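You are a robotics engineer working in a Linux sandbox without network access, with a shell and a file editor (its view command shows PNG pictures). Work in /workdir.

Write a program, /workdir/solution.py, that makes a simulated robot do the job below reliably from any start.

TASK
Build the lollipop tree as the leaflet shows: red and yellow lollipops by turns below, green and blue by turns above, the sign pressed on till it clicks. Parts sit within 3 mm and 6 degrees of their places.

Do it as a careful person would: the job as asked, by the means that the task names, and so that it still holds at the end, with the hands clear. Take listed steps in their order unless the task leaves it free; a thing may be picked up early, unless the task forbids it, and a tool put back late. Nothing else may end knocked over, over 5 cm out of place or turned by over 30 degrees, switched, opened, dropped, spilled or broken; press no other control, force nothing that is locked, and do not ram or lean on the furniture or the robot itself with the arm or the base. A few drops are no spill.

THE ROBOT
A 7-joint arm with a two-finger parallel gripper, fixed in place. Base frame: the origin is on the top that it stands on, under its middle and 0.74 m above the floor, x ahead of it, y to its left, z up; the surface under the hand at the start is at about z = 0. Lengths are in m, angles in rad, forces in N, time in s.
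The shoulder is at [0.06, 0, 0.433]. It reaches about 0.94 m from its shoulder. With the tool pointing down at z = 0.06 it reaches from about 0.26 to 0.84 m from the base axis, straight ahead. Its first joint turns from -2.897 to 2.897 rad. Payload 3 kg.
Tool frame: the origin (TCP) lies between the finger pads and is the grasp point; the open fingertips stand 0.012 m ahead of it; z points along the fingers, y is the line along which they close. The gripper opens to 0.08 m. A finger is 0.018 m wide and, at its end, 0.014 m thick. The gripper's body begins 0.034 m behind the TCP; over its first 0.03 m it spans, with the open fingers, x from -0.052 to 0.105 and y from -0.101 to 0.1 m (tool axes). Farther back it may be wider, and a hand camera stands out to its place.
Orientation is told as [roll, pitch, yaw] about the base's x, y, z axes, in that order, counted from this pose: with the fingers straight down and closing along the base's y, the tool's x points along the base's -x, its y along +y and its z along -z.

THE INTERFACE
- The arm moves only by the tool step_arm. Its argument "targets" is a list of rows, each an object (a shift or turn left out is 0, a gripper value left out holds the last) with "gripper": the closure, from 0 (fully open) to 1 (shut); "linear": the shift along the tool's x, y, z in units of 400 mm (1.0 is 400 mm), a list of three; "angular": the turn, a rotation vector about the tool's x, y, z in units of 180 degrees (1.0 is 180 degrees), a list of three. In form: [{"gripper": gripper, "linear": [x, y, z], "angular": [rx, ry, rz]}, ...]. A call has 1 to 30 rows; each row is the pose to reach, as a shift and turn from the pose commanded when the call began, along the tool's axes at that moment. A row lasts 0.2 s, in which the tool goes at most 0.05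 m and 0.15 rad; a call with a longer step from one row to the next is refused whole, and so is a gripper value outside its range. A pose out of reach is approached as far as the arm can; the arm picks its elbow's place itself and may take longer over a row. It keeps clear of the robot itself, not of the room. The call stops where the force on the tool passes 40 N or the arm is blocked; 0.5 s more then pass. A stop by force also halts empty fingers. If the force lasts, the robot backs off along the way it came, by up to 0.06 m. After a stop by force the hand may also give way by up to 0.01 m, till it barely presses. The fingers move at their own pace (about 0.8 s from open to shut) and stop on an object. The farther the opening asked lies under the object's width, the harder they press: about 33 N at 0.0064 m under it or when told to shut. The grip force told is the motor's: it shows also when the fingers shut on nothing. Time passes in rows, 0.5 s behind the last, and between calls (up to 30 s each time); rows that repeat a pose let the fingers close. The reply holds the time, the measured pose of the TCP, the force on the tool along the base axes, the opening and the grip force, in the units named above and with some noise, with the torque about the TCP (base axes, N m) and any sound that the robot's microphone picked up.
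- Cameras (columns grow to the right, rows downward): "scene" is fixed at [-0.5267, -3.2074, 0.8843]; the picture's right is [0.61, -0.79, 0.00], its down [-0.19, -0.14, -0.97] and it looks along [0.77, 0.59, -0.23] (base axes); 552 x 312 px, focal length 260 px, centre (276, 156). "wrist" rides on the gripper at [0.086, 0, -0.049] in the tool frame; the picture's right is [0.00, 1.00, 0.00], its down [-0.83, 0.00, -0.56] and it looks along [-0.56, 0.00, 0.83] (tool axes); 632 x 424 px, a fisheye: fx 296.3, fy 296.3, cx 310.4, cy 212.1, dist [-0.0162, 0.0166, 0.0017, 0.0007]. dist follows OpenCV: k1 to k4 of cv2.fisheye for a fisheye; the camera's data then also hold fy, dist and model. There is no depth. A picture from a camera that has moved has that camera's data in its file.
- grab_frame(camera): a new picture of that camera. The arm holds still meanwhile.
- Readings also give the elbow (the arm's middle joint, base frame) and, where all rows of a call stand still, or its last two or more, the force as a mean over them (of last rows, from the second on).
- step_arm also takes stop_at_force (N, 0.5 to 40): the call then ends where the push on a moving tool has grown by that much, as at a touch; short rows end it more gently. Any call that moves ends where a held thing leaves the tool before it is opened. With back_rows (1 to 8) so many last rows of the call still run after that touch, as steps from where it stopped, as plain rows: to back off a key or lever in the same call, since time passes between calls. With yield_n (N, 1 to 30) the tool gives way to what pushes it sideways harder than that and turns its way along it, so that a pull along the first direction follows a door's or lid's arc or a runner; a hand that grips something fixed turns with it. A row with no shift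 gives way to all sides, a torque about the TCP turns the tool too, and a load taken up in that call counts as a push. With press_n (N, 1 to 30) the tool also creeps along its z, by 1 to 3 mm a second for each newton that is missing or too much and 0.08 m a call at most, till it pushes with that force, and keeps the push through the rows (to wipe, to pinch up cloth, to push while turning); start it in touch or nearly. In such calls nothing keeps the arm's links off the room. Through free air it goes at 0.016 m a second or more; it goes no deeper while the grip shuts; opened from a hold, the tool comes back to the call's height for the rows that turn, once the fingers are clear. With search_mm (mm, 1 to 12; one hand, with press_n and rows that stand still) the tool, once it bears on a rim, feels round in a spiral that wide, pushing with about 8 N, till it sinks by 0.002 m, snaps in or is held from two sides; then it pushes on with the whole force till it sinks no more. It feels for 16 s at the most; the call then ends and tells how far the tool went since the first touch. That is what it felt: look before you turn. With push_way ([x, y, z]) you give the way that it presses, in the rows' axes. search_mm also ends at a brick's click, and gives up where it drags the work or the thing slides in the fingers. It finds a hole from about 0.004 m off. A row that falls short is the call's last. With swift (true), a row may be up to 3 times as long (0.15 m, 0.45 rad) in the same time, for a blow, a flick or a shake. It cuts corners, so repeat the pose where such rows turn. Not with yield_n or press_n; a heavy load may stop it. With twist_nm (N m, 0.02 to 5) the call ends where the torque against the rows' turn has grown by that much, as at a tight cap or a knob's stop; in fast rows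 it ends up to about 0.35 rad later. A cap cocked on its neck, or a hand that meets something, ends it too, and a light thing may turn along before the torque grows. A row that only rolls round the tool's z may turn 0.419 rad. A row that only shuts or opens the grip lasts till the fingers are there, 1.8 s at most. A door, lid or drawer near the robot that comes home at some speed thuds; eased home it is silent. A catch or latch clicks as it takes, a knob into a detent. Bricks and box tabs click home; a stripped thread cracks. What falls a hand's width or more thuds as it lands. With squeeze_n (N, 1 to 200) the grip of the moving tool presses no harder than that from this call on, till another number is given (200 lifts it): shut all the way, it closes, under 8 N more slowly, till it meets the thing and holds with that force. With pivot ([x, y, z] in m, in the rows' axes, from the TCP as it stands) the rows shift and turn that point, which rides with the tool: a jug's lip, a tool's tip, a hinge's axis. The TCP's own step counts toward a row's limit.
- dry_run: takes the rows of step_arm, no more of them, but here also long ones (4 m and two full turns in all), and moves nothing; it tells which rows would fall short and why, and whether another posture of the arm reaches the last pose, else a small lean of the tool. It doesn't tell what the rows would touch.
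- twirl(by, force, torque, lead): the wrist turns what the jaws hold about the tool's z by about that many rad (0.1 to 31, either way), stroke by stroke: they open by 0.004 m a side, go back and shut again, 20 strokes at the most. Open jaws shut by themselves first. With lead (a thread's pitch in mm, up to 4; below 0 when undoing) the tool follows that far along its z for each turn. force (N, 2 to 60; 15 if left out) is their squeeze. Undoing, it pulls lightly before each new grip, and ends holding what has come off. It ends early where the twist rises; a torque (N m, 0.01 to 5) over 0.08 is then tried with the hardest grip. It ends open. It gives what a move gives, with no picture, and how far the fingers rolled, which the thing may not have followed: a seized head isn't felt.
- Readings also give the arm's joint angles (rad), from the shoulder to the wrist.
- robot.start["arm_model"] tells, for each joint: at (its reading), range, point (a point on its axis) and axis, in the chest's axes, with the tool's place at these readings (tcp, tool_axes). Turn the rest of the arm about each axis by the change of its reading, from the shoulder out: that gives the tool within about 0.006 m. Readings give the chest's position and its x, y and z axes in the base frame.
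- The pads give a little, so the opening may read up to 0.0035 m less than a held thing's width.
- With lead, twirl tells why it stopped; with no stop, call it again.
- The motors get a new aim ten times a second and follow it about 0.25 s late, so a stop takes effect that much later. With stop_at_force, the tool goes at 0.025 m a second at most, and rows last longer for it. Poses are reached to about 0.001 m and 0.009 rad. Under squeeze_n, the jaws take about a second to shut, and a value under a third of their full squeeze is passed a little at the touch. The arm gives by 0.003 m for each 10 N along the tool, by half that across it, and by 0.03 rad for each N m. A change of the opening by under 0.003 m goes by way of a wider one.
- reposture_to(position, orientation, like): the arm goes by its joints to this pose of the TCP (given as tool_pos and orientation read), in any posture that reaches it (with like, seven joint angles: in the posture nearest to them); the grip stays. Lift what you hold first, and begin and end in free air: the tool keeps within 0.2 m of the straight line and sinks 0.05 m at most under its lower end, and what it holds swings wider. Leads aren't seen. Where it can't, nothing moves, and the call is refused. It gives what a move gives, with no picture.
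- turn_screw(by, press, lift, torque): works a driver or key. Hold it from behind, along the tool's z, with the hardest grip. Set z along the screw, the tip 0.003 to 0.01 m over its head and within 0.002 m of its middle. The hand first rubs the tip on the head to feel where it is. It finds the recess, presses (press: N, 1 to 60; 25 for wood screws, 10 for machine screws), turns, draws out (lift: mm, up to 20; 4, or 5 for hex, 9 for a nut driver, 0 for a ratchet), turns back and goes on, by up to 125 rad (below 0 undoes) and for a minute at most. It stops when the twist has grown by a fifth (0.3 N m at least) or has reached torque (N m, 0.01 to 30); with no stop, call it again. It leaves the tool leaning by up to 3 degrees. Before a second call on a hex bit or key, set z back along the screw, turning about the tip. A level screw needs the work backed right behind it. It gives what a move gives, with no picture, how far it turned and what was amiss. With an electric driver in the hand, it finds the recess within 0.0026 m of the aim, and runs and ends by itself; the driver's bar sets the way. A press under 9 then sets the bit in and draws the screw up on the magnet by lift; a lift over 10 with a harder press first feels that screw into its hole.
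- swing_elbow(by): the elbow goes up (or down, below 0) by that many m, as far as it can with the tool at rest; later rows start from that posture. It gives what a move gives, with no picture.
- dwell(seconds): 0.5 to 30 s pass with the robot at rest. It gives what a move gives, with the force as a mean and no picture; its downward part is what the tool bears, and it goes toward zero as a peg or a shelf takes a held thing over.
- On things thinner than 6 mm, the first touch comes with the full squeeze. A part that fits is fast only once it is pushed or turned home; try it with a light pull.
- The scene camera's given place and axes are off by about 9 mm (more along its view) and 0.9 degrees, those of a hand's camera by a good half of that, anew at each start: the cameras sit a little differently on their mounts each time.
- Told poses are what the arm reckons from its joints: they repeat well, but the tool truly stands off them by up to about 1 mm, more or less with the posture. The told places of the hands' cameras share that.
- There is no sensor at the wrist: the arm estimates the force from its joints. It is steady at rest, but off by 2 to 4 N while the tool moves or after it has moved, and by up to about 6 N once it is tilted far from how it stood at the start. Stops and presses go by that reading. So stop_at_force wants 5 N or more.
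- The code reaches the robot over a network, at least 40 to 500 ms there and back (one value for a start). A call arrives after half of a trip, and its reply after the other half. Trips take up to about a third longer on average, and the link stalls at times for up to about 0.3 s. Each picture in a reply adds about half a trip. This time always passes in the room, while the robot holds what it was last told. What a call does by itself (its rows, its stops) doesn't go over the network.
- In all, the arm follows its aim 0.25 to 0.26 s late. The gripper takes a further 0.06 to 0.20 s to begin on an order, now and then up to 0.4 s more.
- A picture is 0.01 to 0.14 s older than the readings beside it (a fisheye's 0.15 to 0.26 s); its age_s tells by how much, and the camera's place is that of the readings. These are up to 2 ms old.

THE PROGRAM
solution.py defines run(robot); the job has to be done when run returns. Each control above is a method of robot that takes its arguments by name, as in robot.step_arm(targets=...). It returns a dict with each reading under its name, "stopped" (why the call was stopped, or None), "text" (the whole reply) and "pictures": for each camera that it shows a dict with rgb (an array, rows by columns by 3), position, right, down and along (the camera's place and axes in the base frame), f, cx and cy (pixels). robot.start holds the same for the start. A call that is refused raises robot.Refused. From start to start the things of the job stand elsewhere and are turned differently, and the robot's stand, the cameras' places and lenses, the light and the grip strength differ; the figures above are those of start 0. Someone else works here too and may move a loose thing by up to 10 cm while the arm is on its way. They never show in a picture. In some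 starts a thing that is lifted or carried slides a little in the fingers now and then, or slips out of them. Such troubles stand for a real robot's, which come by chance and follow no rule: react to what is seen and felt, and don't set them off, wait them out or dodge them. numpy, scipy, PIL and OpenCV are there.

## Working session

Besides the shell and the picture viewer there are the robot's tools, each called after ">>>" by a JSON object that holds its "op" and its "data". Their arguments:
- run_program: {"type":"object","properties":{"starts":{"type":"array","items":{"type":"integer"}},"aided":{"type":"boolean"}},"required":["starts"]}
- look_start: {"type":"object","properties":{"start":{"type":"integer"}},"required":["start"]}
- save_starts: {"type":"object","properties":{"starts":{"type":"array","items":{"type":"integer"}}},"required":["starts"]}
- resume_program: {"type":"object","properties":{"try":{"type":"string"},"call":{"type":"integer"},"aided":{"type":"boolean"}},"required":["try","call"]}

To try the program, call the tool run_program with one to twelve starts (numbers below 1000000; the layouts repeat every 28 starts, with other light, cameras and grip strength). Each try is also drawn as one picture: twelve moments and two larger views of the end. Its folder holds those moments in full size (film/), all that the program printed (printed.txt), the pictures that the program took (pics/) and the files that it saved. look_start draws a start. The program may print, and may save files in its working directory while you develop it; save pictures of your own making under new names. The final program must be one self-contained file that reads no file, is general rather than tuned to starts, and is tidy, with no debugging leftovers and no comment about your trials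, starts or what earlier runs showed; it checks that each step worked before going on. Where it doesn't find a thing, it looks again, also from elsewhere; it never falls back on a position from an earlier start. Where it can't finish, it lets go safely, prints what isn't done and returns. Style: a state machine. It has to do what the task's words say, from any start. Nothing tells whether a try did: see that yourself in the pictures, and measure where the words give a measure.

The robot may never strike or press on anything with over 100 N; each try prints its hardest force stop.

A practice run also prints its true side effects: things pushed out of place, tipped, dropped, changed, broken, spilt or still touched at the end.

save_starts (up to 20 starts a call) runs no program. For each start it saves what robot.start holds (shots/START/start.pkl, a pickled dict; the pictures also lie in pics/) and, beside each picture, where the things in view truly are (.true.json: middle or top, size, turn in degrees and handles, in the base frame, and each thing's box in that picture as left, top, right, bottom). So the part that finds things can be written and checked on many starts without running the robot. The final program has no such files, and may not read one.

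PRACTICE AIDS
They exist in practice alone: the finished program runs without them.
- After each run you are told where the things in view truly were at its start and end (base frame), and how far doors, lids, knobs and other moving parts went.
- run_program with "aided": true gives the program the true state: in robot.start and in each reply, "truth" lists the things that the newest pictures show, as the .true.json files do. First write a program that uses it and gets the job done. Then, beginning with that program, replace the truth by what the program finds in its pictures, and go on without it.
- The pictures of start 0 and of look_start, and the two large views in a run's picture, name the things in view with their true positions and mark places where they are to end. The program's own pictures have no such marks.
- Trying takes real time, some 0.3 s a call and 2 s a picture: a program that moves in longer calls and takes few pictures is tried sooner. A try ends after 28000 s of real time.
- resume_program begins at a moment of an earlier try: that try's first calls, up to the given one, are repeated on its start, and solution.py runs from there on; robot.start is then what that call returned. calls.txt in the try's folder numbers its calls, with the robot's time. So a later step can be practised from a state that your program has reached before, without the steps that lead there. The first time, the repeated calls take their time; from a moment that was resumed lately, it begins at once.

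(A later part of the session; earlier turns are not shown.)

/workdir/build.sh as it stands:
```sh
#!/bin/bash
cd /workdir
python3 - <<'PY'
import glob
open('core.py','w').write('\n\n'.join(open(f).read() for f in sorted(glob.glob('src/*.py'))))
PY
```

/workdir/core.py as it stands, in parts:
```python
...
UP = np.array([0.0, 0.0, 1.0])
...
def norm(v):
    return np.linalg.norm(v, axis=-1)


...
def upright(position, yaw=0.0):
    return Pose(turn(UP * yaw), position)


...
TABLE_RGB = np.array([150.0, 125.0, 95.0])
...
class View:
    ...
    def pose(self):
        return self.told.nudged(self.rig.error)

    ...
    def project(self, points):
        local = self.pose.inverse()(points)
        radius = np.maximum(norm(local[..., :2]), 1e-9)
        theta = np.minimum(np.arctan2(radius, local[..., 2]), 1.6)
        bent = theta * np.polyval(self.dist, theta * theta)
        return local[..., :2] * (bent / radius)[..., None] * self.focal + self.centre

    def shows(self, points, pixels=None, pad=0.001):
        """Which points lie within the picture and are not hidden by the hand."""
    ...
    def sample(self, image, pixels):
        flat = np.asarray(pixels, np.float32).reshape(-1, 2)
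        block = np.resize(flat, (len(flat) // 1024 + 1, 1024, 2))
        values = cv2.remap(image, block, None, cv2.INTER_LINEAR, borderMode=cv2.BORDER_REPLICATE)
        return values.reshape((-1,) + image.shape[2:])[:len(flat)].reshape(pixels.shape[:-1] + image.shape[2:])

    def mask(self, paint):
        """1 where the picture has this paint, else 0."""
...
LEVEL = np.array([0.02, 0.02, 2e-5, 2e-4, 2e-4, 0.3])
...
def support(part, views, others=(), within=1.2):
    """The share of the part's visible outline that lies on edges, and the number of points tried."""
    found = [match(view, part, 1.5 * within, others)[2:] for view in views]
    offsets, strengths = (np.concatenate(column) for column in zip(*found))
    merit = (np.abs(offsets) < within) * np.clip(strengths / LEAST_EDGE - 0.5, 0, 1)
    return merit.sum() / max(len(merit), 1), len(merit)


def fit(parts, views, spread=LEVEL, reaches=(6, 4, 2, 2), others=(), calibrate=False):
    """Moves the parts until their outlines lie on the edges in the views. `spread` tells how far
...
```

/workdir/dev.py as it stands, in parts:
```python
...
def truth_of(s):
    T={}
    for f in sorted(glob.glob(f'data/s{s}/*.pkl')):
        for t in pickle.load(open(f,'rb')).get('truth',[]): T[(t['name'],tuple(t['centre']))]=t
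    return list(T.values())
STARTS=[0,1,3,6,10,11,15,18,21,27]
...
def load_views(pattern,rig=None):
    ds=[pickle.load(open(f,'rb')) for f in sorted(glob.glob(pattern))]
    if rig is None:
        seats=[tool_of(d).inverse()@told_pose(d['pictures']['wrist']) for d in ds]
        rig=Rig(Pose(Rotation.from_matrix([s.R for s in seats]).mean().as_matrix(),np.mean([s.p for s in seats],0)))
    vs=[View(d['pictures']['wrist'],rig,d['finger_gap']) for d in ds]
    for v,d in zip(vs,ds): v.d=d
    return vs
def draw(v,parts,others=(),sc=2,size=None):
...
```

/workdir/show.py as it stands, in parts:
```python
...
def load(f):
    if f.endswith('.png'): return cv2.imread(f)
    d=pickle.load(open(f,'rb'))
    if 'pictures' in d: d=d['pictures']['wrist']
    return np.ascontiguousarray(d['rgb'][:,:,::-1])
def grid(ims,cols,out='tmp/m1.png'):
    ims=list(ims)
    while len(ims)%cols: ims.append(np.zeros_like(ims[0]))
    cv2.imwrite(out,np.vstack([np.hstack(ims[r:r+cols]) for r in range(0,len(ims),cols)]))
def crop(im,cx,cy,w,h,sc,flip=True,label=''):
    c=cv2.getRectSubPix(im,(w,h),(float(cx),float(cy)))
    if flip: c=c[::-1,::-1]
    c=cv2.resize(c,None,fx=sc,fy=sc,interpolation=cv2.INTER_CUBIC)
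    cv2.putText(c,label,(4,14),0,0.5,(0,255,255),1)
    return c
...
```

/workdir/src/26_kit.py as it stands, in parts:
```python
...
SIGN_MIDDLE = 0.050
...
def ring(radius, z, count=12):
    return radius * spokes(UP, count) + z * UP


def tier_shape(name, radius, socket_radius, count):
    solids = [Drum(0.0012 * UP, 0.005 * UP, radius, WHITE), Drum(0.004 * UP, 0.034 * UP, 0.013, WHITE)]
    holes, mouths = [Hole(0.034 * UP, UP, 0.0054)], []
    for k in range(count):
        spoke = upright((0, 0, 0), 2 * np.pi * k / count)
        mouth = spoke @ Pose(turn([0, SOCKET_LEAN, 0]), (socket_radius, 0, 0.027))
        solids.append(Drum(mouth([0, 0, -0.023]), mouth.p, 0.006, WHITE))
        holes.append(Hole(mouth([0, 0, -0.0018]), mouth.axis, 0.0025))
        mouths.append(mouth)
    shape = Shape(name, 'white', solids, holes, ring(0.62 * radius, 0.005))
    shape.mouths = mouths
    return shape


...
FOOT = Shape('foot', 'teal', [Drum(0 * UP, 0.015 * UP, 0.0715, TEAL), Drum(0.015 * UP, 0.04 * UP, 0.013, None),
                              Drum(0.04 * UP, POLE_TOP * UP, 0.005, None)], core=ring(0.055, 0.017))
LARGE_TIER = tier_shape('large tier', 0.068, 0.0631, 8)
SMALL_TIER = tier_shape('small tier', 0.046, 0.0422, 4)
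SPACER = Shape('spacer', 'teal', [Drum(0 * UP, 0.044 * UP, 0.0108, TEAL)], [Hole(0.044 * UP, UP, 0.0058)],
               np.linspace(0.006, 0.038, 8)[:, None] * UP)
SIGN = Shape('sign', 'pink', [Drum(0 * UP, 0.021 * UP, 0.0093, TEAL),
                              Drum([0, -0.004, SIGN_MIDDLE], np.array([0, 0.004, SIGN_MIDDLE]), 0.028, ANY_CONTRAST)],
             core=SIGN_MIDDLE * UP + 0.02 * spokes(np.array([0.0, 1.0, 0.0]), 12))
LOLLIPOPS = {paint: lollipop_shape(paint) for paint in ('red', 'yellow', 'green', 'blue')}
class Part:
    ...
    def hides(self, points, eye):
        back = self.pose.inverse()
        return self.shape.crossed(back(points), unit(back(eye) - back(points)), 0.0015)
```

```bash
cd /workdir && cat dev.py show.py lib1.py t_cal.py solution.py; ls data/s0 runs shots | head -120
```

```text
import pickle,glob,json,numpy as np,cv2
import show
def truth_of(s):
    T={}
    for f in sorted(glob.glob(f'data/s{s}/*.pkl')):
        for t in pickle.load(open(f,'rb')).get('truth',[]): T[(t['name'],tuple(t['centre']))]=t
    return list(T.values())
STARTS=[0,1,3,6,10,11,15,18,21,27]
from core import *
def tool_of(d): return Pose(Rotation.from_euler('xyz',d['orientation']).as_matrix()@TOOL_DOWN,d['tool_pos'])
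def load_views(pattern,rig=None):
    ds=[pickle.load(open(f,'rb')) for f in sorted(glob.glob(pattern))]
    if rig is None:
        seats=[tool_of(d).inverse()@told_pose(d['pictures']['wrist']) for d in ds]
        rig=Rig(Pose(Rotation.from_matrix([s.R for s in seats]).mean().as_matrix(),np.mean([s.p for s in seats],0)))
    vs=[View(d['pictures']['wrist'],rig,d['finger_gap']) for d in ds]
    for v,d in zip(vs,ds): v.d=d
    return vs
def draw(v,parts,others=(),sc=2,size=None):
    im=cv2.resize(v.rgb[:,:,::-1].astype(np.uint8),None,fx=sc,fy=sc,interpolation=cv2.INTER_CUBIC); allp=[]
    for p in parts:
        pts,n,off,s=match(v,p,2,others)
        for q,x,st in zip(v.project(pts),off,s):
            cv2.circle(im,tuple(np.round(q*sc+(sc-1)/2).astype(int)),1 if sc>2 else 0,(0,255,0) if abs(x)<1 and st>5 else (0,0,255) if st>5 else (255,0,255),-1); allp.append(q)
    if size:
        c=(np.max(allp,0)+np.min(allp,0))/2*sc if allp else v.centre*sc
        return show.crop(im,c[0],c[1],size,size,1)
    return np.ascontiguousarray(im[::-1,::-1])
import pickle,cv2,numpy as np,sys,glob
def load(f):
    if f.endswith('.png'): return cv2.imread(f)
    d=pickle.load(open(f,'rb'))
    if 'pictures' in d: d=d['pictures']['wrist']
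    return np.ascontiguousarray(d['rgb'][:,:,::-1])
def grid(ims,cols,out='tmp/m1.png'):
    ims=list(ims)
    while len(ims)%cols: ims.append(np.zeros_like(ims[0]))
    cv2.imwrite(out,np.vstack([np.hstack(ims[r:r+cols]) for r in range(0,len(ims),cols)]))
def crop(im,cx,cy,w,h,sc,flip=True,label=''):
    c=cv2.getRectSubPix(im,(w,h),(float(cx),float(cy)))
    if flip: c=c[::-1,::-1]
    c=cv2.resize(c,None,fx=sc,fy=sc,interpolation=cv2.INTER_CUBIC)
    cv2.putText(c,label,(4,14),0,0.5,(0,255,255),1)
    return c
if __name__=='__main__':
    cols,cx,cy,w,h=map(int,sys.argv[1:6]); sc=float(sys.argv[6])
    grid([crop(load(f),cx,cy,w,h,sc,label=f.split('/')[-1]) for f in sys.argv[7:]],cols)
import pickle,time
CAM=np.array([0.086,0,-0.049]); ALONG=np.array([-0.5636,0,0.826])
def look_pose(target,dist,yaw,pitch,roll=0):
    R=tool_axes(yaw,pitch,roll)
    return Pose(R,np.array(target)-R@ALONG*dist-R@CAM)
class A:
    def __init__(s,robot):
        s.r=robot; s.last=robot.start; s.K=Kinematics(robot.start); s.aim=s.meas(); s.k=0
    def meas(s): return Pose(Rotation.from_euler('xyz',s.last['orientation']).as_matrix()@TOOL_DOWN,s.last['tool_pos'])
    def row(s,T,grip=None):
        D=s.aim.inverse()@T
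        r={'linear':(D.p/0.4).tolist(),'angular':(turn_of(D.R)/np.pi).tolist()}
        if grip is not None: r['gripper']=grip
        return r
    def line(s,T,grip=None,step=0.04,hold=0,**kw):
        d,a=s.aim.gap_to(T); n=max(1,int(np.ceil(max(d/step,a/0.14))))
        P=[s.aim.towards(T,k/n) for k in range(1,n+1)]+[T]*hold
        for i in range(0,len(P),30):
            s.last=s.r.step_arm(targets=[s.row(t,grip) for t in P[i:i+30]],**kw)
            if s.last['stopped'] or s.meas().gap_to(P[i:i+30][-1])[0]>0.005:
                print('STOP',s.last['text']); s.aim=s.meas(); return False
            s.aim=P[i:i+30][-1]
        return True
    def jump(s,T,seed=None):
        q,ok=s.K.inverse([T],seed)
        if not ok[0]: print('no ik',T.p); return False
        t0=s.last['clock']
        try:
            s.last=s.r.reposture_to(position=T.p.tolist(),orientation=Rotation.from_matrix(T.R@TOOL_DOWN.T).as_euler('xyz').tolist(),like=q[0].tolist())
        except s.r.Refused as e:
            print('refused',e); return False
        s.aim=T
        print('jump dt',round(s.last['clock']-t0,1),'dq',(np.array(s.last['joint angles'])-q[0]).round(2),'err',np.round(s.meas().gap_to(T),4),s.last['stopped'])
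        return True
    def snap(s,name):
        st=dict(s.last); st.update(s.r.grab_frame(camera='wrist')); st['aimR']=s.aim.R; st['aimp']=s.aim.p
        pickle.dump(st,open(f'v{s.k:02d}_{name}.pkl','wb')); s.k+=1
        return st
    def view(s,name,t,d,yaw,pitch,via=0.33,roll=0):
        T=look_pose(t,d,yaw,pitch,roll)
        if not s.K.inverse([T])[1][0]: print('no ik',name,s.k); return
        if via:
            s.line(s.aim.shifted(UP*max(0,via-s.aim.p[2])))
            if not s.jump(T.shifted(UP*max(0,via-T.p[2]))): return
        s.line(T,hold=3)
        return s.snap(name)
    def brief(s,tag):
        l=s.last
        extra={k:l[k] for k in l if k not in ('stopped','text','clock','tool_pos','orientation','contact_force','moment','finger_gap','grip_force','joint angles','elbow','chest position','chest axes','truth','pictures','taken','mean force',"joints allow a turn about the tool's z of")}
        print(tag,l['clock'],l['tool_pos'],'F',l['contact_force'],l.get('mean force'),'gap',l['finger_gap'],l['grip_force'],l['stopped'],extra)
    def grip(s,g,**kw):
        s.last=s.r.step_arm(targets=[{'gripper':g}],**kw); s.brief('grip')
    def truth(s,name):
        st=s.snap(name)
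        for t in st.get('truth',[]):
            if 'lolli' not in t['name'] or t['tilt']>3: print('   ',t['name'],t['centre'],t['yaw'],t['tilt'],t['foot_top_z'])
from dev import *
import time
np.set_printoptions(precision=2,suppress=True,linewidth=200)
for s in STARTS:
    vs=load_views(f'data/s{s}/v*.pkl'); T=truth_of(s); rig=vs[0].rig
    g=lambda n:[upright(np.array(t['centre'])*[1,1,0],np.radians(t['yaw'])) for t in T if t['name']==n][0]
    parts=[Part(FOOT,g('tree foot')),Part(LARGE_TIER,g('large tier')),Part(SMALL_TIER,g('small tier'))]
    tr=[p.pose for p in parts]; t=time.time()
    fit(parts[:1],vs,reaches=(12,8,5),calibrate=True)
    e0=rig.error.copy()
    fit(parts,vs,reaches=(5,3,2,2),calibrate=True)
    bias=[np.median(np.concatenate([match(v,p,2)[2] for v in vs])) for p in parts]
    print(s,'seat',rig.seat.p*1000,'foot only',e0*1000,'err',rig.error*1000,'pos',np.array([(p.pose.p-q.p)[:2]*1000 for p,q in zip(parts,tr)]).ravel(),'sup',np.array([support(p,vs)[0] for p in parts]),'bias',np.array(bias),round(time.time()-t,1))
    pickle.dump((rig,[p.pose for p in parts]),open(f'data/s{s}/cal.pk','wb'))
"""Builds the lollipop tree."""

import cv2
import numpy as np
from scipy import ndimage
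from scipy.optimize import least_squares
from scipy.spatial.transform import Rotation
# ---------------------------------------------------------------- geometry

UP = np.array([0.0, 0.0, 1.0])
TOOL_DOWN = np.diag([-1.0, 1.0, -1.0])


def unit(v):
    v = np.asarray(v, float)
    return v / np.maximum(np.linalg.norm(v, axis=-1, keepdims=True), 1e-12)


def norm(v):
    return np.linalg.norm(v, axis=-1)


def wrap(angle, period=2 * np.pi):
    return (angle + period / 2) % period - period / 2


def turn(rotvec):
    return Rotation.from_rotvec(np.array(rotvec, float)).as_matrix()


def turn_of(matrix):
    return Rotation.from_matrix(matrix).as_rotvec()


def heading(angle):
    angle = np.asarray(angle, float)
    return np.stack([np.cos(angle), np.sin(angle), np.zeros_like(angle)], -1)


def bearing(v):
    return np.arctan2(v[..., 1], v[..., 0])


def turn_onto(a, b):
    """The smallest rotation that takes direction a to direction b."""
    axis = np.cross(a, b)
    return turn(unit(axis) * np.arctan2(norm(axis), np.dot(a, b)))


class Pose:
    """A rigid frame: axes R and origin p."""

    def __init__(self, R=None, p=(0.0, 0.0, 0.0)):
        self.R = np.eye(3) if R is None else np.array(R, float)
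        self.p = np.array(p, float)

    def __matmul__(self, other):
        return Pose(self.R @ other.R, self.R @ other.p + self.p)

    def __call__(self, points):
        return np.asarray(points, float) @ self.R.T + self.p

    def inverse(self):
        return Pose(self.R.T, -self.R.T @ self.p)

    def shifted(self, shift):
        return Pose(self.R, self.p + shift)

    def nudged(self, twist):
        """Shifted by twist[:3] and turned by twist[3:], both along its own axes."""
        return self @ Pose(turn(twist[3:]), twist[:3])

    def towards(self, other, share):
        return Pose(self.R @ turn(share * turn_of(self.R.T @ other.R)), self.p + share * (other.p - self.p))

    def gap_to(self, other):
        return norm(other.p - self.p), norm(turn_of(self.R.T @ other.R))

    @property
    def axis(self):
        return self.R[:, 2]

    @property
    def yaw(self):
        return bearing(self.R[:, 0])


def upright(position, yaw=0.0):
    return Pose(turn(UP * yaw), position)


def tool_axes(yaw, pitch=0.0, roll=0.0):
    """Tool axes with the camera facing the heading yaw; pitch swings the fingers that way."""
    return turn(UP * yaw) @ turn([roll, 0, 0]) @ turn([0, -pitch, 0]) @ TOOL_DOWN
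# ---------------------------------------------------------------- kinematics

class Kinematics:
    """Forward and inverse kinematics of the arm, for many postures at once."""

    def __init__(self, start):
        model = start['arm_model']
        chest = Pose(np.array(start['chest axes']).T, start['chest position'])
        self.zero = np.array(model['at'])
        self.low, self.high = np.array(model['range']).T
        self.points = chest(model['point'])
        self.axes = unit(np.array(model['axis']) @ chest.R.T)
        u, _, vt = np.linalg.svd(np.array(model['tool_axes']).T)
        self.tool = chest @ Pose(u @ vt, model['tcp'])
        self.skew = np.cross(np.eye(3)[None], self.axes[:, None])

    def forward(self, q):
        """Tool axes, tool places, joint points and joint axes for postures q (n x 7)."""
        change = np.atleast_2d(q) - self.zero
        n = len(change)
        R, p = np.tile(np.eye(3), (n, 1, 1)), np.zeros((n, 3))
        points, axes = np.empty((n, 7, 3)), np.empty((n, 7, 3))
        for j, K in enumerate(self.skew):
            points[:, j], axes[:, j] = R @ self.points[j] + p, R @ self.axes[j]
            angle = change[:, j, None, None]
            R = R @ (np.eye(3) + np.sin(angle) * K + (1 - np.cos(angle)) * (K @ K))
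            p = points[:, j] - R @ self.points[j]
        return R @ self.tool.R, R @ self.tool.p + p, points, axes

    def natural(self, R, p):
        """Elbow-up postures from which to solve for these tool poses."""
        wrist = p - 0.2 * R[:, :, 2]
        q = np.tile([0.0, 0.3, 0.0, 2.1, 0.0, 0.75, 0.0], (len(p), 1))
        q[:, 0] = bearing(wrist - self.points[0])
        middle = (self.low[6] + self.high[6]) / 2
        q[:, 6] = middle + wrap(q[:, 0] - bearing(R[:, :, 1]) + np.pi / 2 - middle)
        return q

    def inverse(self, poses, seeds=None, margin=0.08, rounds=40):
        """Postures for the tool poses, and which of them were reached inside the joint limits."""
        R, p = np.array([t.R for t in poses]), np.array([t.p for t in poses])
        low, high = self.low + margin, self.high - margin
        q = np.clip(self.natural(R, p) if seeds is None else np.array(seeds, float), low, high)
        for k in range(rounds + 1):
            Rq, pq, points, axes = self.forward(q)
            error = np.hstack([p - pq, 0.3 * turn_of(R @ Rq.transpose(0, 2, 1))])
            if k == rounds:
                return q, norm(error) < 5e-4
            J = np.concatenate([np.cross(axes, pq[:, None] - points), 0.3 * axes], 2).transpose(0, 2, 1)
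            pull = 0.5 * (np.maximum(low + 0.35 - q, 0) - np.maximum(q - high + 0.35, 0))
            pull[:, [2, 4]] -= [0.3, 0.1] * q[:, [2, 4]]
            pull *= k < rounds - 8
            free = np.ones_like(q)
            for _ in range(2):
                Jf, wish = J * free[:, None], pull * free
                rest = error - (Jf @ wish[..., None])[..., 0]
                gain = np.linalg.solve(Jf @ Jf.transpose(0, 2, 1) + 2e-4 * np.eye(6), rest[..., None])
                step = wish + (Jf.transpose(0, 2, 1) @ gain)[..., 0]
                free = free * ~(((q <= low) & (step < 0)) | ((q >= high) & (step > 0)))
            step *= np.minimum(1, 0.4 / np.maximum(np.abs(step).max(1, keepdims=True), 1e-9))
            q = np.clip(q + step, low, high)
# ---------------------------------------------------------------- camera

class View:
    """A picture of the wrist camera. `mount` holds the twist that corrects its told pose."""

    def __init__(self, picture, mount):
        self.rgb = np.asarray(picture['rgb'], np.float32)
        u, _, vt = np.linalg.svd(np.array([picture['right'], picture['down'], picture['along']]).T)
        self.told = Pose(u @ vt, picture['position'])
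        self.focal = np.array([picture['f'], picture.get('fy', picture['f'])])
        self.centre = np.array([picture['cx'], picture['cy']])
        self.dist = np.array(picture.get('dist', np.zeros(4)))
        self.mount = mount
        self.size = np.array(self.rgb.shape[1::-1])

    @property
    def pose(self):
        return self.told.nudged(self.mount)

    def _bend(self, theta):
        return theta * (1 + np.polyval(np.append(self.dist[::-1], 0), theta * theta))

    def project(self, points, pose=None):
        local = (self.pose if pose is None else pose).inverse()(points)
        radius = np.maximum(norm(local[..., :2]), 1e-9)
        theta = np.minimum(np.arctan2(radius, local[..., 2]), 1.6)
        return local[..., :2] * (self._bend(theta) / radius)[..., None] * self.focal + self.centre

    def rays(self, pixels):
        flat = (np.asarray(pixels, float) - self.centre) / self.focal
        radius = np.maximum(norm(flat), 1e-9)
        grid = np.linspace(0, 1.6, 400)
        theta = np.interp(radius, self._bend(grid), grid)
        local = np.concatenate([flat * (np.sin(theta) / radius)[..., None], np.cos(theta)[..., None]], -1)
        return local @ self.pose.R.T

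    def at_height(self, pixels, z):
        rays, eye = self.rays(pixels), self.pose.p
        return eye + rays * ((z - eye[2]) / np.minimum(rays[..., 2], -1e-3))[..., None]

    def inside(self, pixels, border=3):
        return (np.all((pixels > border) & (pixels < self.size - 1 - border), -1)
                & (norm((pixels - self.centre) / self.focal) < 1.03))

    def sample(self, pixels, image=None):
        image = self.rgb if image is None else image
        flat = np.asarray(pixels, np.float32).reshape(-1, 2)
        count = len(flat)
        block = np.resize(flat, (count // 1024 + 1, 1024, 2))
        values = cv2.remap(image, block, None, cv2.INTER_LINEAR, borderMode=cv2.BORDER_REPLICATE)
        return values.reshape((-1,) + image.shape[2:])[:count].reshape(np.shape(pixels)[:-1] + image.shape[2:])
import pickle,time
CAM=np.array([0.086,0,-0.049]); ALONG=np.array([-0.5636,0,0.826])
def look_pose(target,dist,yaw,pitch,roll=0):
    R=tool_axes(yaw,pitch,roll)
    return Pose(R,np.array(target)-R@ALONG*dist-R@CAM)
class A:
    def __init__(s,robot):
        s.r=robot; s.last=robot.start; s.K=Kinematics(robot.start); s.aim=s.meas(); s.k=0
    def meas(s): return Pose(Rotation.from_euler('xyz',s.last['orientation']).as_matrix()@TOOL_DOWN,s.last['tool_pos'])
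    def row(s,T,grip=None):
        D=s.aim.inverse()@T
        r={'linear':(D.p/0.4).tolist(),'angular':(turn_of(D.R)/np.pi).tolist()}
        if grip is not None: r['gripper']=grip
        return r
    def line(s,T,grip=None,step=0.04,hold=0,**kw):
        d,a=s.aim.gap_to(T); n=max(1,int(np.ceil(max(d/step,a/0.14))))
        P=[s.aim.towards(T,k/n) for k in range(1,n+1)]+[T]*hold
        for i in range(0,len(P),30):
            s.last=s.r.step_arm(targets=[s.row(t,grip) for t in P[i:i+30]],**kw)
            if s.last['stopped'] or s.meas().gap_to(P[i:i+30][-1])[0]>0.005:
                print('STOP',s.last['text']); s.aim=s.meas(); return False
            s.aim=P[i:i+30][-1]
        return True
    def jump(s,T,seed=None):
        q,ok=s.K.inverse([T],seed)
        if not ok[0]: print('no ik',T.p); return False
        t0=s.last['clock']
        try:
            s.last=s.r.reposture_to(position=T.p.tolist(),orientation=Rotation.from_matrix(T.R@TOOL_DOWN.T).as_euler('xyz').tolist(),like=q[0].tolist())
        except s.r.Refused as e:
            print('refused',e); return False
        s.aim=T
        print('jump dt',round(s.last['clock']-t0,1),'dq',(np.array(s.last['joint angles'])-q[0]).round(2),'err',np.round(s.meas().gap_to(T),4),s.last['stopped'])
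        return True
    def snap(s,name):
        st=dict(s.last); st.update(s.r.grab_frame(camera='wrist')); st['aimR']=s.aim.R; st['aimp']=s.aim.p
        pickle.dump(st,open(f'v{s.k:02d}_{name}.pkl','wb')); s.k+=1
        return st
    def view(s,name,t,d,yaw,pitch,via=0.33,roll=0):
        T=look_pose(t,d,yaw,pitch,roll)
        if not s.K.inverse([T])[1][0]: print('no ik',name,s.k); return
        if via:
            s.line(s.aim.shifted(UP*max(0,via-s.aim.p[2])))
            if not s.jump(T.shifted(UP*max(0,via-T.p[2]))): return
        s.line(T,hold=3)
        return s.snap(name)
    def brief(s,tag):
        l=s.last
        extra={k:l[k] for k in l if k not in ('stopped','text','clock','tool_pos','orientation','contact_force','moment','finger_gap','grip_force','joint angles','elbow','chest position','chest axes','truth','pictures','taken','mean force',"joints allow a turn about the tool's z of")}
        print(tag,l['clock'],l['tool_pos'],'F',l['contact_force'],l.get('mean force'),'gap',l['finger_gap'],l['grip_force'],l['stopped'],extra)
    def grip(s,g,**kw):
        s.last=s.r.step_arm(targets=[{'gripper':g}],**kw); s.brief('grip')
    def truth(s,name):
        st=s.snap(name)
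        for t in st.get('truth',[]):
            if 'lolli' not in t['name'] or t['tilt']>3: print('   ',t['name'],t['centre'],t['yaw'],t['tilt'],t['foot_top_z'])
def run(robot):
    import builtins,io,contextlib
    with contextlib.redirect_stdout(open('log.txt','w')):
        a=A(robot)
        pickle.dump(robot.start,open('start.pkl','wb'))
        F=np.array([t for t in robot.start['truth'] if t['name']=='tree foot'][0]['centre'])*[1,1,0]
        a.line(a.aim.shifted(UP*(0.4-a.aim.p[2])))
        b=bearing(F-[0.06,0,0])
        for i,y in enumerate([-1.55,0,1.55,3.1]):
            hi=Pose(tool_axes(b+y,-0.3),F-0.08*heading(b+y)+UP*0.41)
            lo=Pose(tool_axes(b+y,0.0),F-0.02*heading(b+y)+UP*0.26)
            for T,n in ([(hi,'hi'),(lo,'lo')] if i%2==0 else [(lo,'lo'),(hi,'hi')]):
                a.jump(T); a.line(T,hold=1); a.snap(n)
data/s0:
cal.pk
calls.txt
film
film.png
log.txt
pics
printed.txt
solution.py
start.pkl
v00_hi.pkl
v01_lo.pkl
v02_lo.pkl
v03_hi.pkl
v04_hi.pkl
v05_lo.pkl
v06_lo.pkl
v07_hi.pkl

runs:
002_start1
004_start0
005_start2
006_start2
007_start2
008_start0
008_start1
008_start10
008_start11
008_start15
008_start18
008_start21
008_start27
008_start3
008_start6

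shots:
0
1
10
11
12
13
14
15
17
18
19
2
20
21
22
23
24
25
26
27
3
4
5
6
7
8
9
```

```bash
cd /workdir && python3 - <<'E'
import show,glob,cv2
ims=[cv2.resize(show.load(f)[::-1,::-1],None,fx=1,fy=1) for f in sorted(glob.glob('data/s0/v*.pkl'))]
show.grid(ims[:8],3,'tmp/m1.png')
E
python3 - <<'E'
import sys; sys.path.insert(0,'/workdir')
import os; os.chdir('/workdir')
from dev import *
for t in truth_of(0): print(t)
E
```

```text
{'name': 'tree foot', 'centre': [0.492, 0.076, 0.093], 'size': [0.144, 0.144, 0.185], 'yaw': 13.0, 'tilt': 0, 'foot_top_z': [0.0, 0.185]}
{'name': 'large lollipop', 'centre': [0.21, 0.161, 0.055], 'size': [0.032, 0.031, 0.1], 'yaw': 14.0, 'tilt': 0, 'foot_top_z': [0.005, 0.105]}
{'name': 'large lollipop', 'centre': [0.709, 0.096, 0.055], 'size': [0.032, 0.031, 0.1], 'yaw': 69.0, 'tilt': 1, 'foot_top_z': [0.005, 0.105]}
{'name': 'large lollipop', 'centre': [0.245, 0.221, 0.055], 'size': [0.032, 0.031, 0.1], 'yaw': 94.0, 'tilt': 0, 'foot_top_z': [0.005, 0.105]}
{'name': 'large lollipop', 'centre': [0.644, 0.115, 0.055], 'size': [0.032, 0.031, 0.1], 'yaw': 149.0, 'tilt': 0, 'foot_top_z': [0.005, 0.105]}
{'name': 'large lollipop', 'centre': [0.728, 0.162, 0.055], 'size': [0.032, 0.031, 0.1], 'yaw': -171.0, 'tilt': 0, 'foot_top_z': [0.005, 0.105]}
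{'name': 'large lollipop', 'centre': [0.303, 0.185, 0.055], 'size': [0.032, 0.031, 0.1], 'yaw': -146.0, 'tilt': 0, 'foot_top_z': [0.005, 0.105]}
{'name': 'large lollipop', 'centre': [0.669, 0.072, 0.055], 'size': [0.032, 0.031, 0.1], 'yaw': -91.0, 'tilt': 0, 'foot_top_z': [0.005, 0.105]}
{'name': 'large lollipop', 'centre': [0.198, 0.209, 0.055], 'size': [0.032, 0.031, 0.1], 'yaw': -66.0, 'tilt': 0, 'foot_top_z': [0.005, 0.105]}
{'name': 'large tier', 'centre': [0.262, 0.004, 0.017], 'size': [0.138, 0.138, 0.034], 'yaw': -18.0, 'tilt': 0, 'foot_top_z': [0.0, 0.034]}
{'name': 'large lollipop', 'centre': [0.752, 0.119, 0.055], 'size': [0.032, 0.031, 0.1], 'yaw': 29.0, 'tilt': 0, 'foot_top_z': [0.005, 0.105]}
{'name': 'large lollipop', 'centre': [0.256, 0.173, 0.055], 'size': [0.032, 0.031, 0.1], 'yaw': 54.0, 'tilt': 1, 'foot_top_z': [0.005, 0.105]}
{'name': 'large lollipop', 'centre': [0.291, 0.233, 0.055], 'size': [0.032, 0.031, 0.1], 'yaw': 94.0, 'tilt': 0, 'foot_top_z': [0.005, 0.105]}
{'name': 'large lollipop', 'centre': [0.686, 0.139, 0.055], 'size': [0.032, 0.031, 0.1], 'yaw': 149.0, 'tilt': 0, 'foot_top_z': [0.005, 0.105]}
{'name': 'small tier', 'centre': [0.665, -0.045, 0.017], 'size': [0.096, 0.096, 0.034], 'yaw': -10.0, 'tilt': 0, 'foot_top_z': [0.0, 0.034]}
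{'name': 'spacer tube', 'centre': [0.839, -0.059, 0.034], 'size': [0.022, 0.022, 0.044], 'yaw': 2.0, 'tilt': 0, 'foot_top_z': [0.012, 0.056]}
{'name': 'swirl sign', 'centre': [0.909, -0.056, 0.051], 'size': [0.056, 0.019, 0.078], 'yaw': 62.0, 'tilt': 0, 'foot_top_z': [0.012, 0.09]}
{'name': 'lollipop block', 'centre': [0.698, 0.117, 0.015], 'size': [0.144, 0.096, 0.03], 'yaw': 29.0, 'tilt': 0, 'foot_top_z': [0.0, 0.03]}
{'name': 'leaflet', 'centre': [0.64, 0.347, 0.133], 'size': [0.42, 0.193, 0.265], 'yaw': 4.0, 'tilt': 0, 'foot_top_z': [0.0, 0.265]}
```

View /workdir/tmp/m1.png

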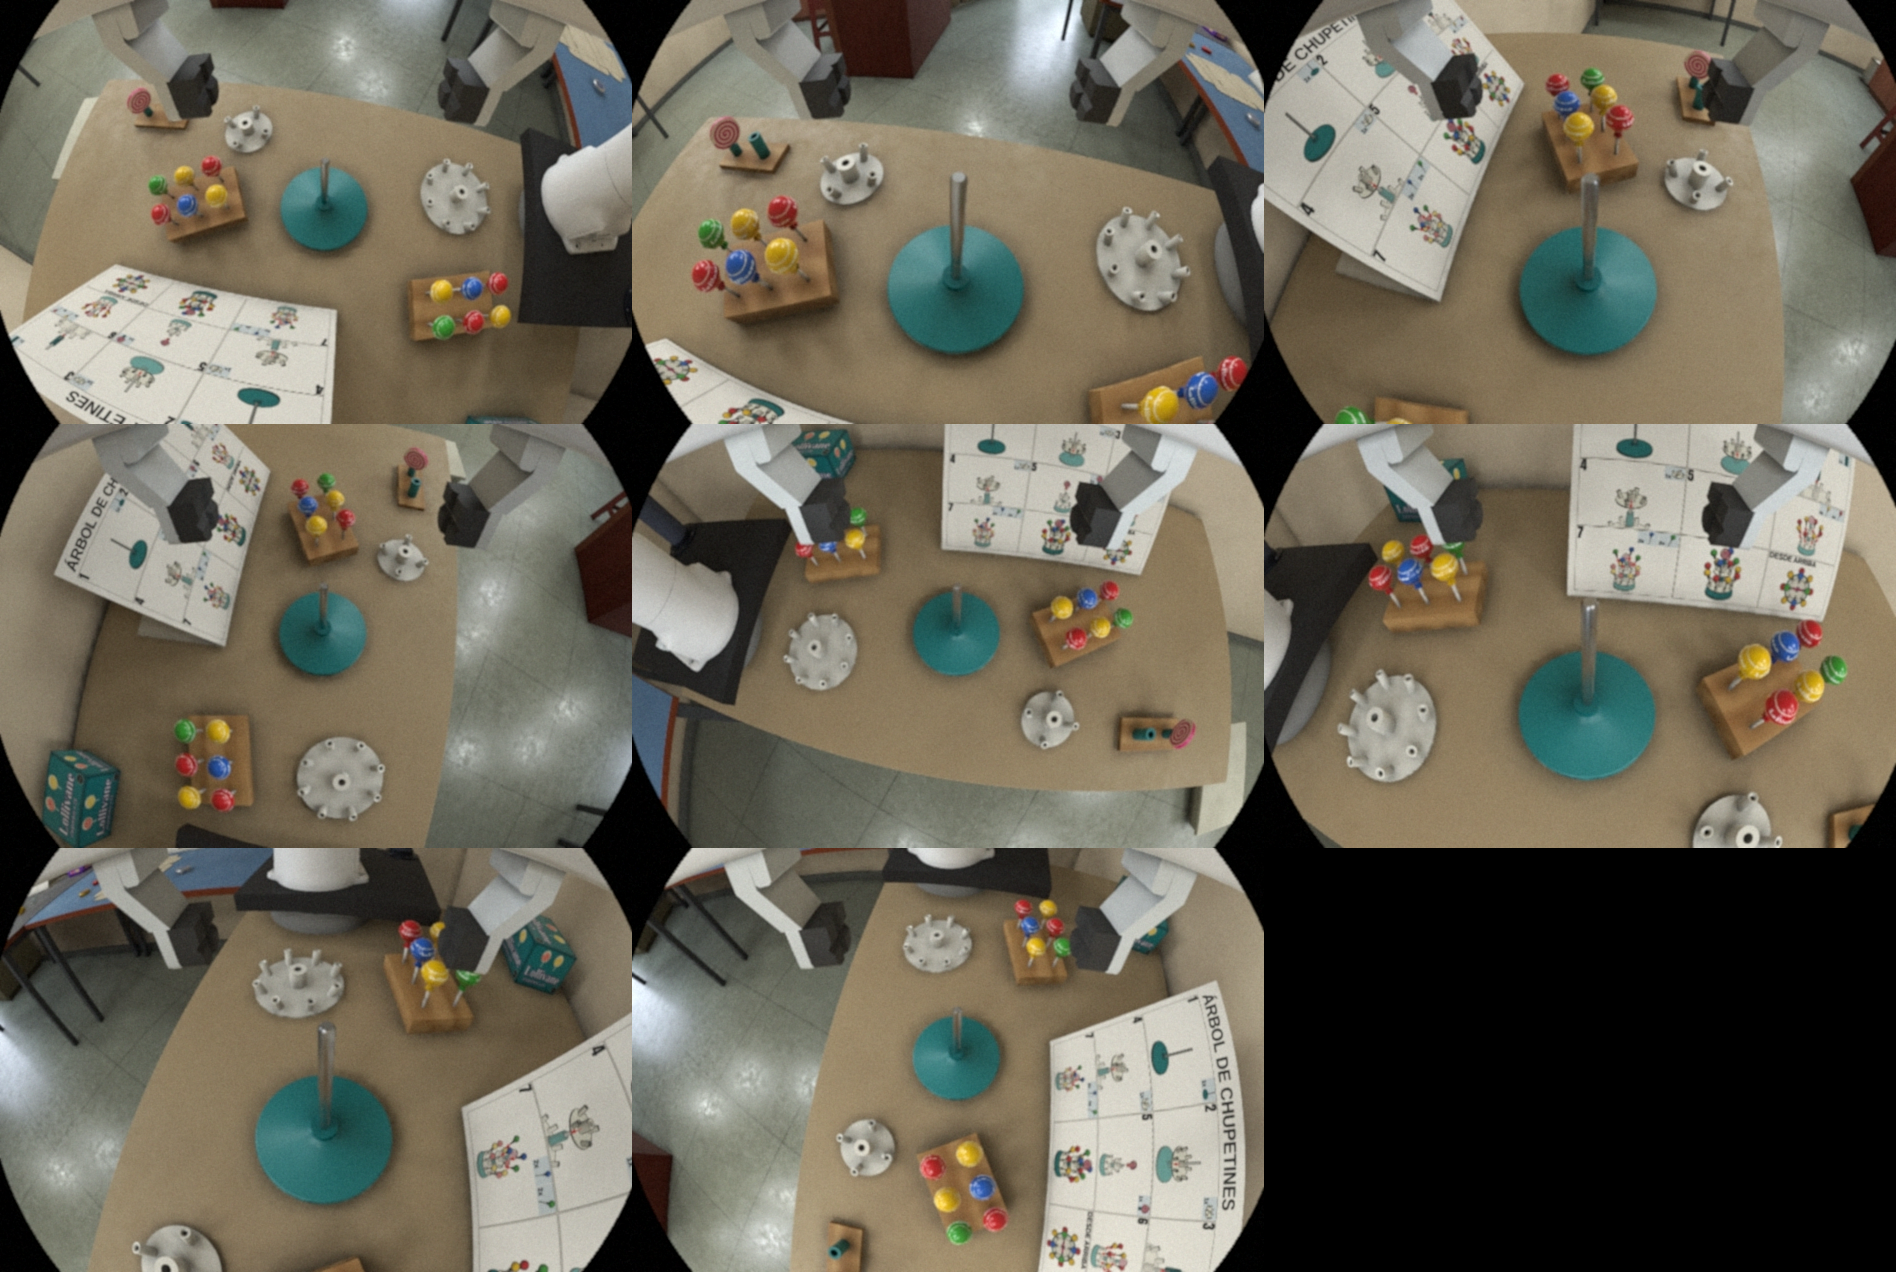

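```bash
cd /workdir && cat > src/40_find.py <<'E'
# ---------------------------------------------------------------- finding things

CELL = 0.004
BOARD_TOP = 0.012
HEAD_IN_BLOCK = 0.089


def disc_kernel(inner, outer):
    steps = np.arange(-np.ceil(outer / CELL), np.ceil(outer / CELL) + 1) * CELL
    radius = np.hypot(*np.meshgrid(steps, steps))
    kernel = ((radius >= inner) & (radius <= outer)).astype(np.float32)
    return kernel / kernel.sum()


class Chart:
    """A plan of the work area, onto which the views are laid at a chosen height."""

    def __init__(self, views):
        self.views, self.layers = views, {}
        self.grid = np.mgrid[0:1.15:CELL, -0.75:0.75:CELL, 0:1].reshape(3, -1, round(1.5 / CELL)).transpose(1, 2, 0)

    def share(self, paint, z):
        """For each cell, the share of the views that see the paint at this height."""
        if z not in self.layers:
            points = self.grid + z * UP
            pixels = [view.project(points) for view in self.views]
            self.layers[z] = [(at.astype(np.float32), view.shows(points, at)) for view, at in zip(self.views, pixels)]
        seen = sum(view.sample(view.mask(paint), at) * shown for view, (at, shown) in zip(self.views, self.layers[z]))
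        count = sum(shown.astype(np.float32) for _, shown in self.layers[z])
        return seen / np.maximum(count, min(len(self.views), 2))

    def spots(self, paint, z, radius, least, most=8):
        """The middles of round patches of the paint at this height, the clearest first."""
        share = self.share(paint, z)
        score = (cv2.filter2D(share, -1, disc_kernel(0, 0.9 * radius))
                 - cv2.filter2D(share, -1, disc_kernel(radius + 0.006, radius + 0.018)))
        peak = (score >= ndimage.maximum_filter(score, 2 * int(radius / CELL) + 1)) & (score > least)
        return self.grid[peak][np.argsort(-score[peak])[:most]] + z * UP


def painted(part, views, others=()):
    """The share of the part's body that shows its paint."""
    points, values = part.pose(part.shape.core), []
    for view in views:
        seen = view.shows(points)
        for other in others:
            if other is not part:
                seen &= ~other.hides(points, view.pose.p)
        values.extend(view.sample(view.mask(part.shape.paint), view.project(points))[seen])
    return np.mean(values) if values else 0.0


def likeness(part, views, others=(), within=1.2):
    """From 0 to 1: how well outline and colour bear out that the part is there."""
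    share, tried = support(part, views, others, within)
    return share * min(tried / 20, 1) * min(painted(part, views, others) / 0.4, 1)


def best_fit(shape, poses, views, others=(), spread=LEVEL, reaches=(8, 5, 3, 2), within=1.2):
    """The part fitted from the most promising of these poses, and its likeness."""
    parts = [Part(shape, pose) for pose in poses]
    if not parts:
        return None, 0.0
    for part in parts:
        fit([part], views, spread, reaches[:2], others)
    parts.sort(key=lambda part: -likeness(part, views, others, 1.5 * within))
    fit(parts[:1], views, spread, reaches[2:], others)
    return parts[0], likeness(parts[0], views, others, within)


def standing_poses(shape, chart):
    """Poses worth trying for a part that stands as it was laid out."""
    if shape is FOOT:
        return [upright(p * [1, 1, 0]) for p in chart.spots('teal', 0.015, 0.07, 0.3, 3)]
    if shape in (LARGE_TIER, SMALL_TIER):
        yaws = np.arange(0, 2 * np.pi / len(shape.mouths) - 0.01, np.pi / 16)
        return [upright(p * [1, 1, 0], yaw) for p in chart.spots('white', 0.008, shape.radius, 0.3, 2) for yaw in yaws]
    if shape is SPACER:
        return [upright(p - 0.024 * UP) for p in chart.spots('teal', BOARD_TOP + 0.024, 0.011, 0.15)]
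    if shape is SIGN:
        return [upright(p - SIGN_MIDDLE * UP, yaw) for p in chart.spots('pink', BOARD_TOP + SIGN_MIDDLE, 0.02, 0.05, 3)
                for yaw in np.arange(0, np.pi, np.pi / 6)]
    return [upright(p) for p in chart.spots(shape.paint, HEAD_IN_BLOCK, 0.014, 0.15)]


def table_gains(views, foot):
    """Colour gains that make the table round the foot look like TABLE_RGB."""
    points = foot.pose(ring(0.1, 0, 72))
    colours = np.vstack([view.sample(view.rgb, view.project(points))[view.shows(points)] for view in views])
    return TABLE_RGB / np.median(colours, 0)
E
sed -i 's/    shape.mouths = mouths/    shape.radius, shape.mouths = radius, mouths/' src/26_kit.py
./build.sh; cat > t_find.py <<'E'
from dev import *
import time,sys
np.set_printoptions(precision=2,suppress=True,linewidth=200)
for s in STARTS:
    vs=load_views(f'data/s{s}/v*.pkl'); T=truth_of(s); rig=vs[0].rig
    t=time.time()
    ch=Chart(vs)
    foot,l=best_fit(FOOT,standing_poses(FOOT,ch),vs,reaches=(12,8,5,5),within=4)
    fit([foot],vs,reaches=(12,8,5),calibrate=True)
    rig.gains=table_gains(vs,foot)
    ch=Chart(vs); parts=[foot]; out=[f'foot {l:.2f}']
    def err(p,name):
        return min(norm((p.pose.p-t['centre'])[:2]) for t in T if name in t['name'])*1000
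    for sh,n in ((LARGE_TIER,'large tier'),(SMALL_TIER,'small tier')):
        p,l=best_fit(sh,standing_poses(sh,ch),vs,within=2); parts.append(p); out.append(f'{n} {l:.2f}')
    fit(parts,vs,reaches=(4,3,2,2),calibrate=True)
    out.append(str(np.array([err(p,n) for p,n in zip(parts,('foot','large tier','small tier'))])))
    for c,sh in LOLLIPOPS.items():
        r=[best_fit(sh,[q],vs,reaches=(4,3,2,2)) for q in standing_poses(sh,ch)]
        out.append('\n    '+c+' '+' '.join(f'{l:.2f}({err(p,"large lolli"):.0f})' for p,l in r))
    for sh,n in ((SPACER,'spacer'),(SIGN,'sign')):
        r=[best_fit(sh,[q],vs,reaches=(4,3,2,2)) for q in standing_poses(sh,ch)]
        out.append('\n    '+n+' '+' '.join(f'{l:.2f}({err(p,n):.0f})' for p,l in r))
    print(s,round(time.time()-t,1),*out)
E
python3 t_find.py
```

```text
0 7.4 foot 0.89 large tier 0.95 small tier 0.93 [0.93 0.98 1.76] 
    red 0.49(2) 0.47(1) 0.44(2) 0.51(3) 0.03(518) 0.01(638) 0.03(707) 0.01(828) 
    yellow 0.58(1) 0.39(1) 0.71(2) 0.66(2) 
    green 0.46(2) 0.47(1) 
    blue 0.58(1) 0.58(1) 
    spacer 0.96(2) 0.23(903) 0.26(856) 0.27(814) 0.20(748) 0.28(877) 0.18(828) 0.25(748) 
    sign 0.64(3) 0.75(2) 0.91(3) 0.91(3) 0.81(3) 0.54(2) 0.31(740) 0.38(740) 0.36(736) 0.28(740) 0.38(731) 0.29(748) 0.31(753) 0.26(751) 0.28(746) 0.27(754) 0.26(753) 0.34(755)
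1 7.2 foot 0.61 large tier 0.95 small tier 0.94 [0.24 1.42 2.17] 
    red 0.48(1) 0.55(1) 0.55(1) 0.56(1) 0.06(614) 0.01(536) 0.03(577) 0.06(479) 
    yellow 0.51(2) 0.62(1) 0.74(1) 0.56(1) 
    green 0.46(1) 0.54(1) 
    blue 0.64(1) 0.60(1) 0.09(582) 0.17(548) 0.06(631) 0.05(565) 0.20(594) 
    spacer 0.96(2) 0.52(890) 0.21(801) 0.33(841) 0.24(52) 0.24(465) 0.21(855) 0.33(882) 
    sign 0.69(2) 0.86(2) 0.85(2) 0.54(2) 0.57(2) 0.63(2) 0.29(224) 0.36(224) 0.29(225) 0.32(228) 0.32(225) 0.35(223) 0.33(282) 0.29(283) 0.31(283) 0.27(283) 0.32(286) 0.39(282)
3 7.0 foot 0.55 large tier 0.98 small tier 0.96 [1.62 1.88 2.11] 
    red 0.55(3) 0.61(3) 0.46(2) 0.54(4) 0.05(532) 0.25(239) 
    yellow 0.65(2) 0.69(2) 0.54(2) 0.58(2) 
    green 0.48(4) 0.47(2) 
    blue 0.66(1) 0.49(2) 0.02(477) 0.06(420) 0.13(428) 
    spacer 0.98(1) 0.32(845) 0.22(507) 0.19(840) 0.47(912) 0.28(861) 0.27(890) 0.31(822) 
    sign 0.39(290) 0.43(290) 0.35(290) 0.34(292) 0.35(293) 0.36(297) 0.29(751) 0.39(746) 0.32(750) 0.38(749) 0.32(757) 0.36(753) 0.96(2) 0.97(2) 0.41(9) 0.29(14) 0.29(16) 0.54(8)
6 6.8 foot 0.50 large tier 0.97 small tier 0.97 [1.35 0.97 0.5 ] 
    red 0.55(1) 0.60(0) 0.61(1) 0.46(2) 0.38(933) 0.21(682) 0.04(519) 0.05(629) 
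    yellow 0.41(1) 0.69(2) 0.64(0) 0.66(2) 
    green 0.50(1) 0.47(1) 
    blue 0.57(1) 0.67(2) 
    spacer 0.95(1) 0.37(371) 0.29(51) 0.10(249) 0.11(302) 0.13(344) 0.08(328) 0.12(224) 
    sign 0.53(1) 0.57(1) 0.65(1) 0.87(1) 0.87(1) 0.53(1) 0.34(713) 0.33(715) 0.39(716) 0.45(712) 0.36(709) 0.37(714) 0.33(722) 0.36(724) 0.37(723) 0.30(717) 0.31(713) 0.33(716)
10 7.0 foot 0.85 large tier 0.97 small tier 0.98 [1.03 0.68 1.38] 
    red 0.58(0) 0.53(0) 0.59(0) 0.47(1) 
    yellow 0.75(1) 0.56(2) 0.60(2) 0.69(1) 
    green 0.47(1) 0.37(1) 
    blue 0.70(2) 0.59(1) 
    spacer 0.96(1) 0.39(989) 0.28(956) 0.20(847) 0.28(795) 0.32(968) 0.45(876) 0.23(869) 
    sign 0.58(2) 0.86(2) 0.86(2) 0.46(2) 0.44(2) 0.44(2) 0.32(690) 0.28(689) 0.25(686) 0.33(693) 0.36(694) 0.35(697) 0.37(273) 0.36(274) 0.34(274) 0.31(274) 0.33(276) 0.32(275)
11 7.2 foot 0.48 large tier 0.76 small tier 0.84 [577.44   1.23   1.6 ] 
    red 0.51(1) 0.47(1) 0.46(1) 0.49(1) 0.15(681) 0.03(603) 0.14(636) 0.10(602) 
    yellow 0.62(2) 0.43(2) 0.66(1) 0.56(2) 
    green 0.47(1) 0.41(2) 
    blue 0.59(2) 0.58(1) 
    spacer 0.97(1) 0.24(889) 0.18(895) 0.30(826) 0.20(845) 0.51(72) 0.34(942) 0.19(904) 
    sign 0.56(1) 0.62(2) 0.72(1) 0.87(3) 0.82(3) 0.58(2) 0.37(754) 0.36(754) 0.34(755) 0.32(755) 0.35(756) 0.34(757) 0.34(216) 0.35(214) 0.35(218) 0.30(217) 0.34(216) 0.35(219)
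15 7.1 foot 0.90 large tier 0.96 small tier 0.96 [1.01 2.33 1.28] 
    red 0.45(2) 0.57(3) 0.37(2) 0.60(3) 0.12(192) 0.04(535) 
    yellow 0.64(1) 0.44(1) 0.70(2) 0.53(2) 
    green 0.47(3) 0.32(2) 
    blue 0.45(1) 0.62(2) 
    spacer 0.97(0) 0.23(1019) 0.39(1030) 0.46(913) 0.32(805) 0.30(868) 0.31(780) 0.11(794) 
    sign 0.31(703) 0.29(701) 0.23(701) 0.30(701) 0.32(703) 0.34(701) 0.31(656) 0.30(656) 0.30(656) 0.28(655) 0.32(659) 0.33(657) 0.30(250) 0.27(246) 0.32(248) 0.29(249) 0.31(253) 0.30(249)
18 6.9 foot 0.78 large tier 0.98 small tier 0.97 [1.72 1.49 1.14] 
    red 0.57(2) 0.57(2) 0.58(0) 0.59(1) 0.05(673) 0.08(207) 
    yellow 0.64(1) 0.54(0) 0.55(1) 0.67(1) 
    green 0.52(1) 0.53(1) 
    blue 0.59(1) 0.61(1) 
    spacer 0.98(1) 0.37(884) 0.45(933) 0.32(893) 0.39(864) 0.25(491) 0.29(925) 0.40(840) 
    sign 0.63(1) 0.88(1) 0.88(1) 0.50(11) 0.43(13) 0.60(1) 0.32(294) 0.28(292) 0.37(294) 0.39(293) 0.33(297) 0.35(295) 0.34(243) 0.33(241) 0.38(245) 0.35(241) 0.34(241) 0.33(240)
21 7.3 foot 0.85 large tier 0.96 small tier 0.92 [1.29 1.58 1.19] 
    red 0.49(2) 0.52(2) 0.52(3) 0.47(1) 0.14(131) 
    yellow 0.45(1) 0.65(0) 0.68(1) 0.53(2) 
    green 0.54(1) 0.32(1) 
    blue 0.65(2) 0.53(1) 0.05(561) 0.13(587) 0.01(600) 
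    spacer 0.95(1) 0.23(788) 0.52(867) 0.18(781) 0.15(756) 0.29(730) 0.16(383) 0.24(735) 
    sign 0.30(634) 0.29(632) 0.32(631) 0.33(637) 0.35(636) 0.27(633) 0.34(207) 0.35(205) 0.36(210) 0.34(210) 0.29(207) 0.34(206) 0.36(579) 0.37(572) 0.40(576) 0.38(579) 0.47(577) 0.36(579)
27 7.7 foot 0.47 large tier 0.96 small tier 0.95 [0.53 0.75 1.53] 
    red 0.49(2) 0.52(1) 0.51(1) 0.55(1) 0.11(734) 0.04(564) 0.05(653) 0.07(806) 
    yellow 0.49(1) 0.66(2) 0.71(0) 0.62(0) 
    green 0.53(1) 0.45(1) 
    blue 0.65(0) 0.59(1) 
    spacer 0.95(1) 0.21(849) 0.46(905) 0.26(458) 0.09(397) 0.08(363) 0.12(427) 0.09(422) 
    sign 0.27(694) 0.36(687) 0.27(691) 0.28(694) 0.27(692) 0.29(697) 0.33(280) 0.38(279) 0.24(281) 0.27(281) 0.26(282) 0.32(283) 0.32(667) 0.36(665) 0.28(663) 0.29(663) 0.37(665) 0.36(665)
```

```bash
cd /workdir && cat > t_v.py <<'E'
from dev import *
ims=[]
for s in (0,15,21):
    vs=load_views(f'data/s{s}/v*.pkl'); T=truth_of(s); rig=vs[0].rig
    r,poses=pickle.load(open(f'data/s{s}/cal.pk','rb')); rig.error=r.error
    foot=Part(FOOT,poses[0]); rig.gains=table_gains(vs,foot)
    ch=Chart(vs)
    for c in ('red','green'):
        p,l=best_fit(LOLLIPOPS[c],standing_poses(LOLLIPOPS[c],ch)[:1],vs)
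        ims+= [draw(v,[p],sc=4,size=220) for v in vs]
    t=[t for t in T if 'sign' in t['name']][0]
    p=Part(SIGN,upright([*t['centre'][:2],0.012],np.radians(t['yaw'])))
    for v in vs:
        c=v.project(p.pose([0,0,0.04]))
        im=np.clip(v.rgb*rig.gains,0,255).astype(np.uint8)[:,:,::-1].copy()
        a=show.crop(im,c[0],c[1],28,55,4); m=show.crop(cv2.cvtColor((v.mask('pink')*255).astype(np.uint8),cv2.COLOR_GRAY2BGR),c[0],c[1],27,55,4)
        ims.append(np.hstack([a,m]))
show.grid(ims,8)
E
python3 t_v.py
```

```text
(no output)
```

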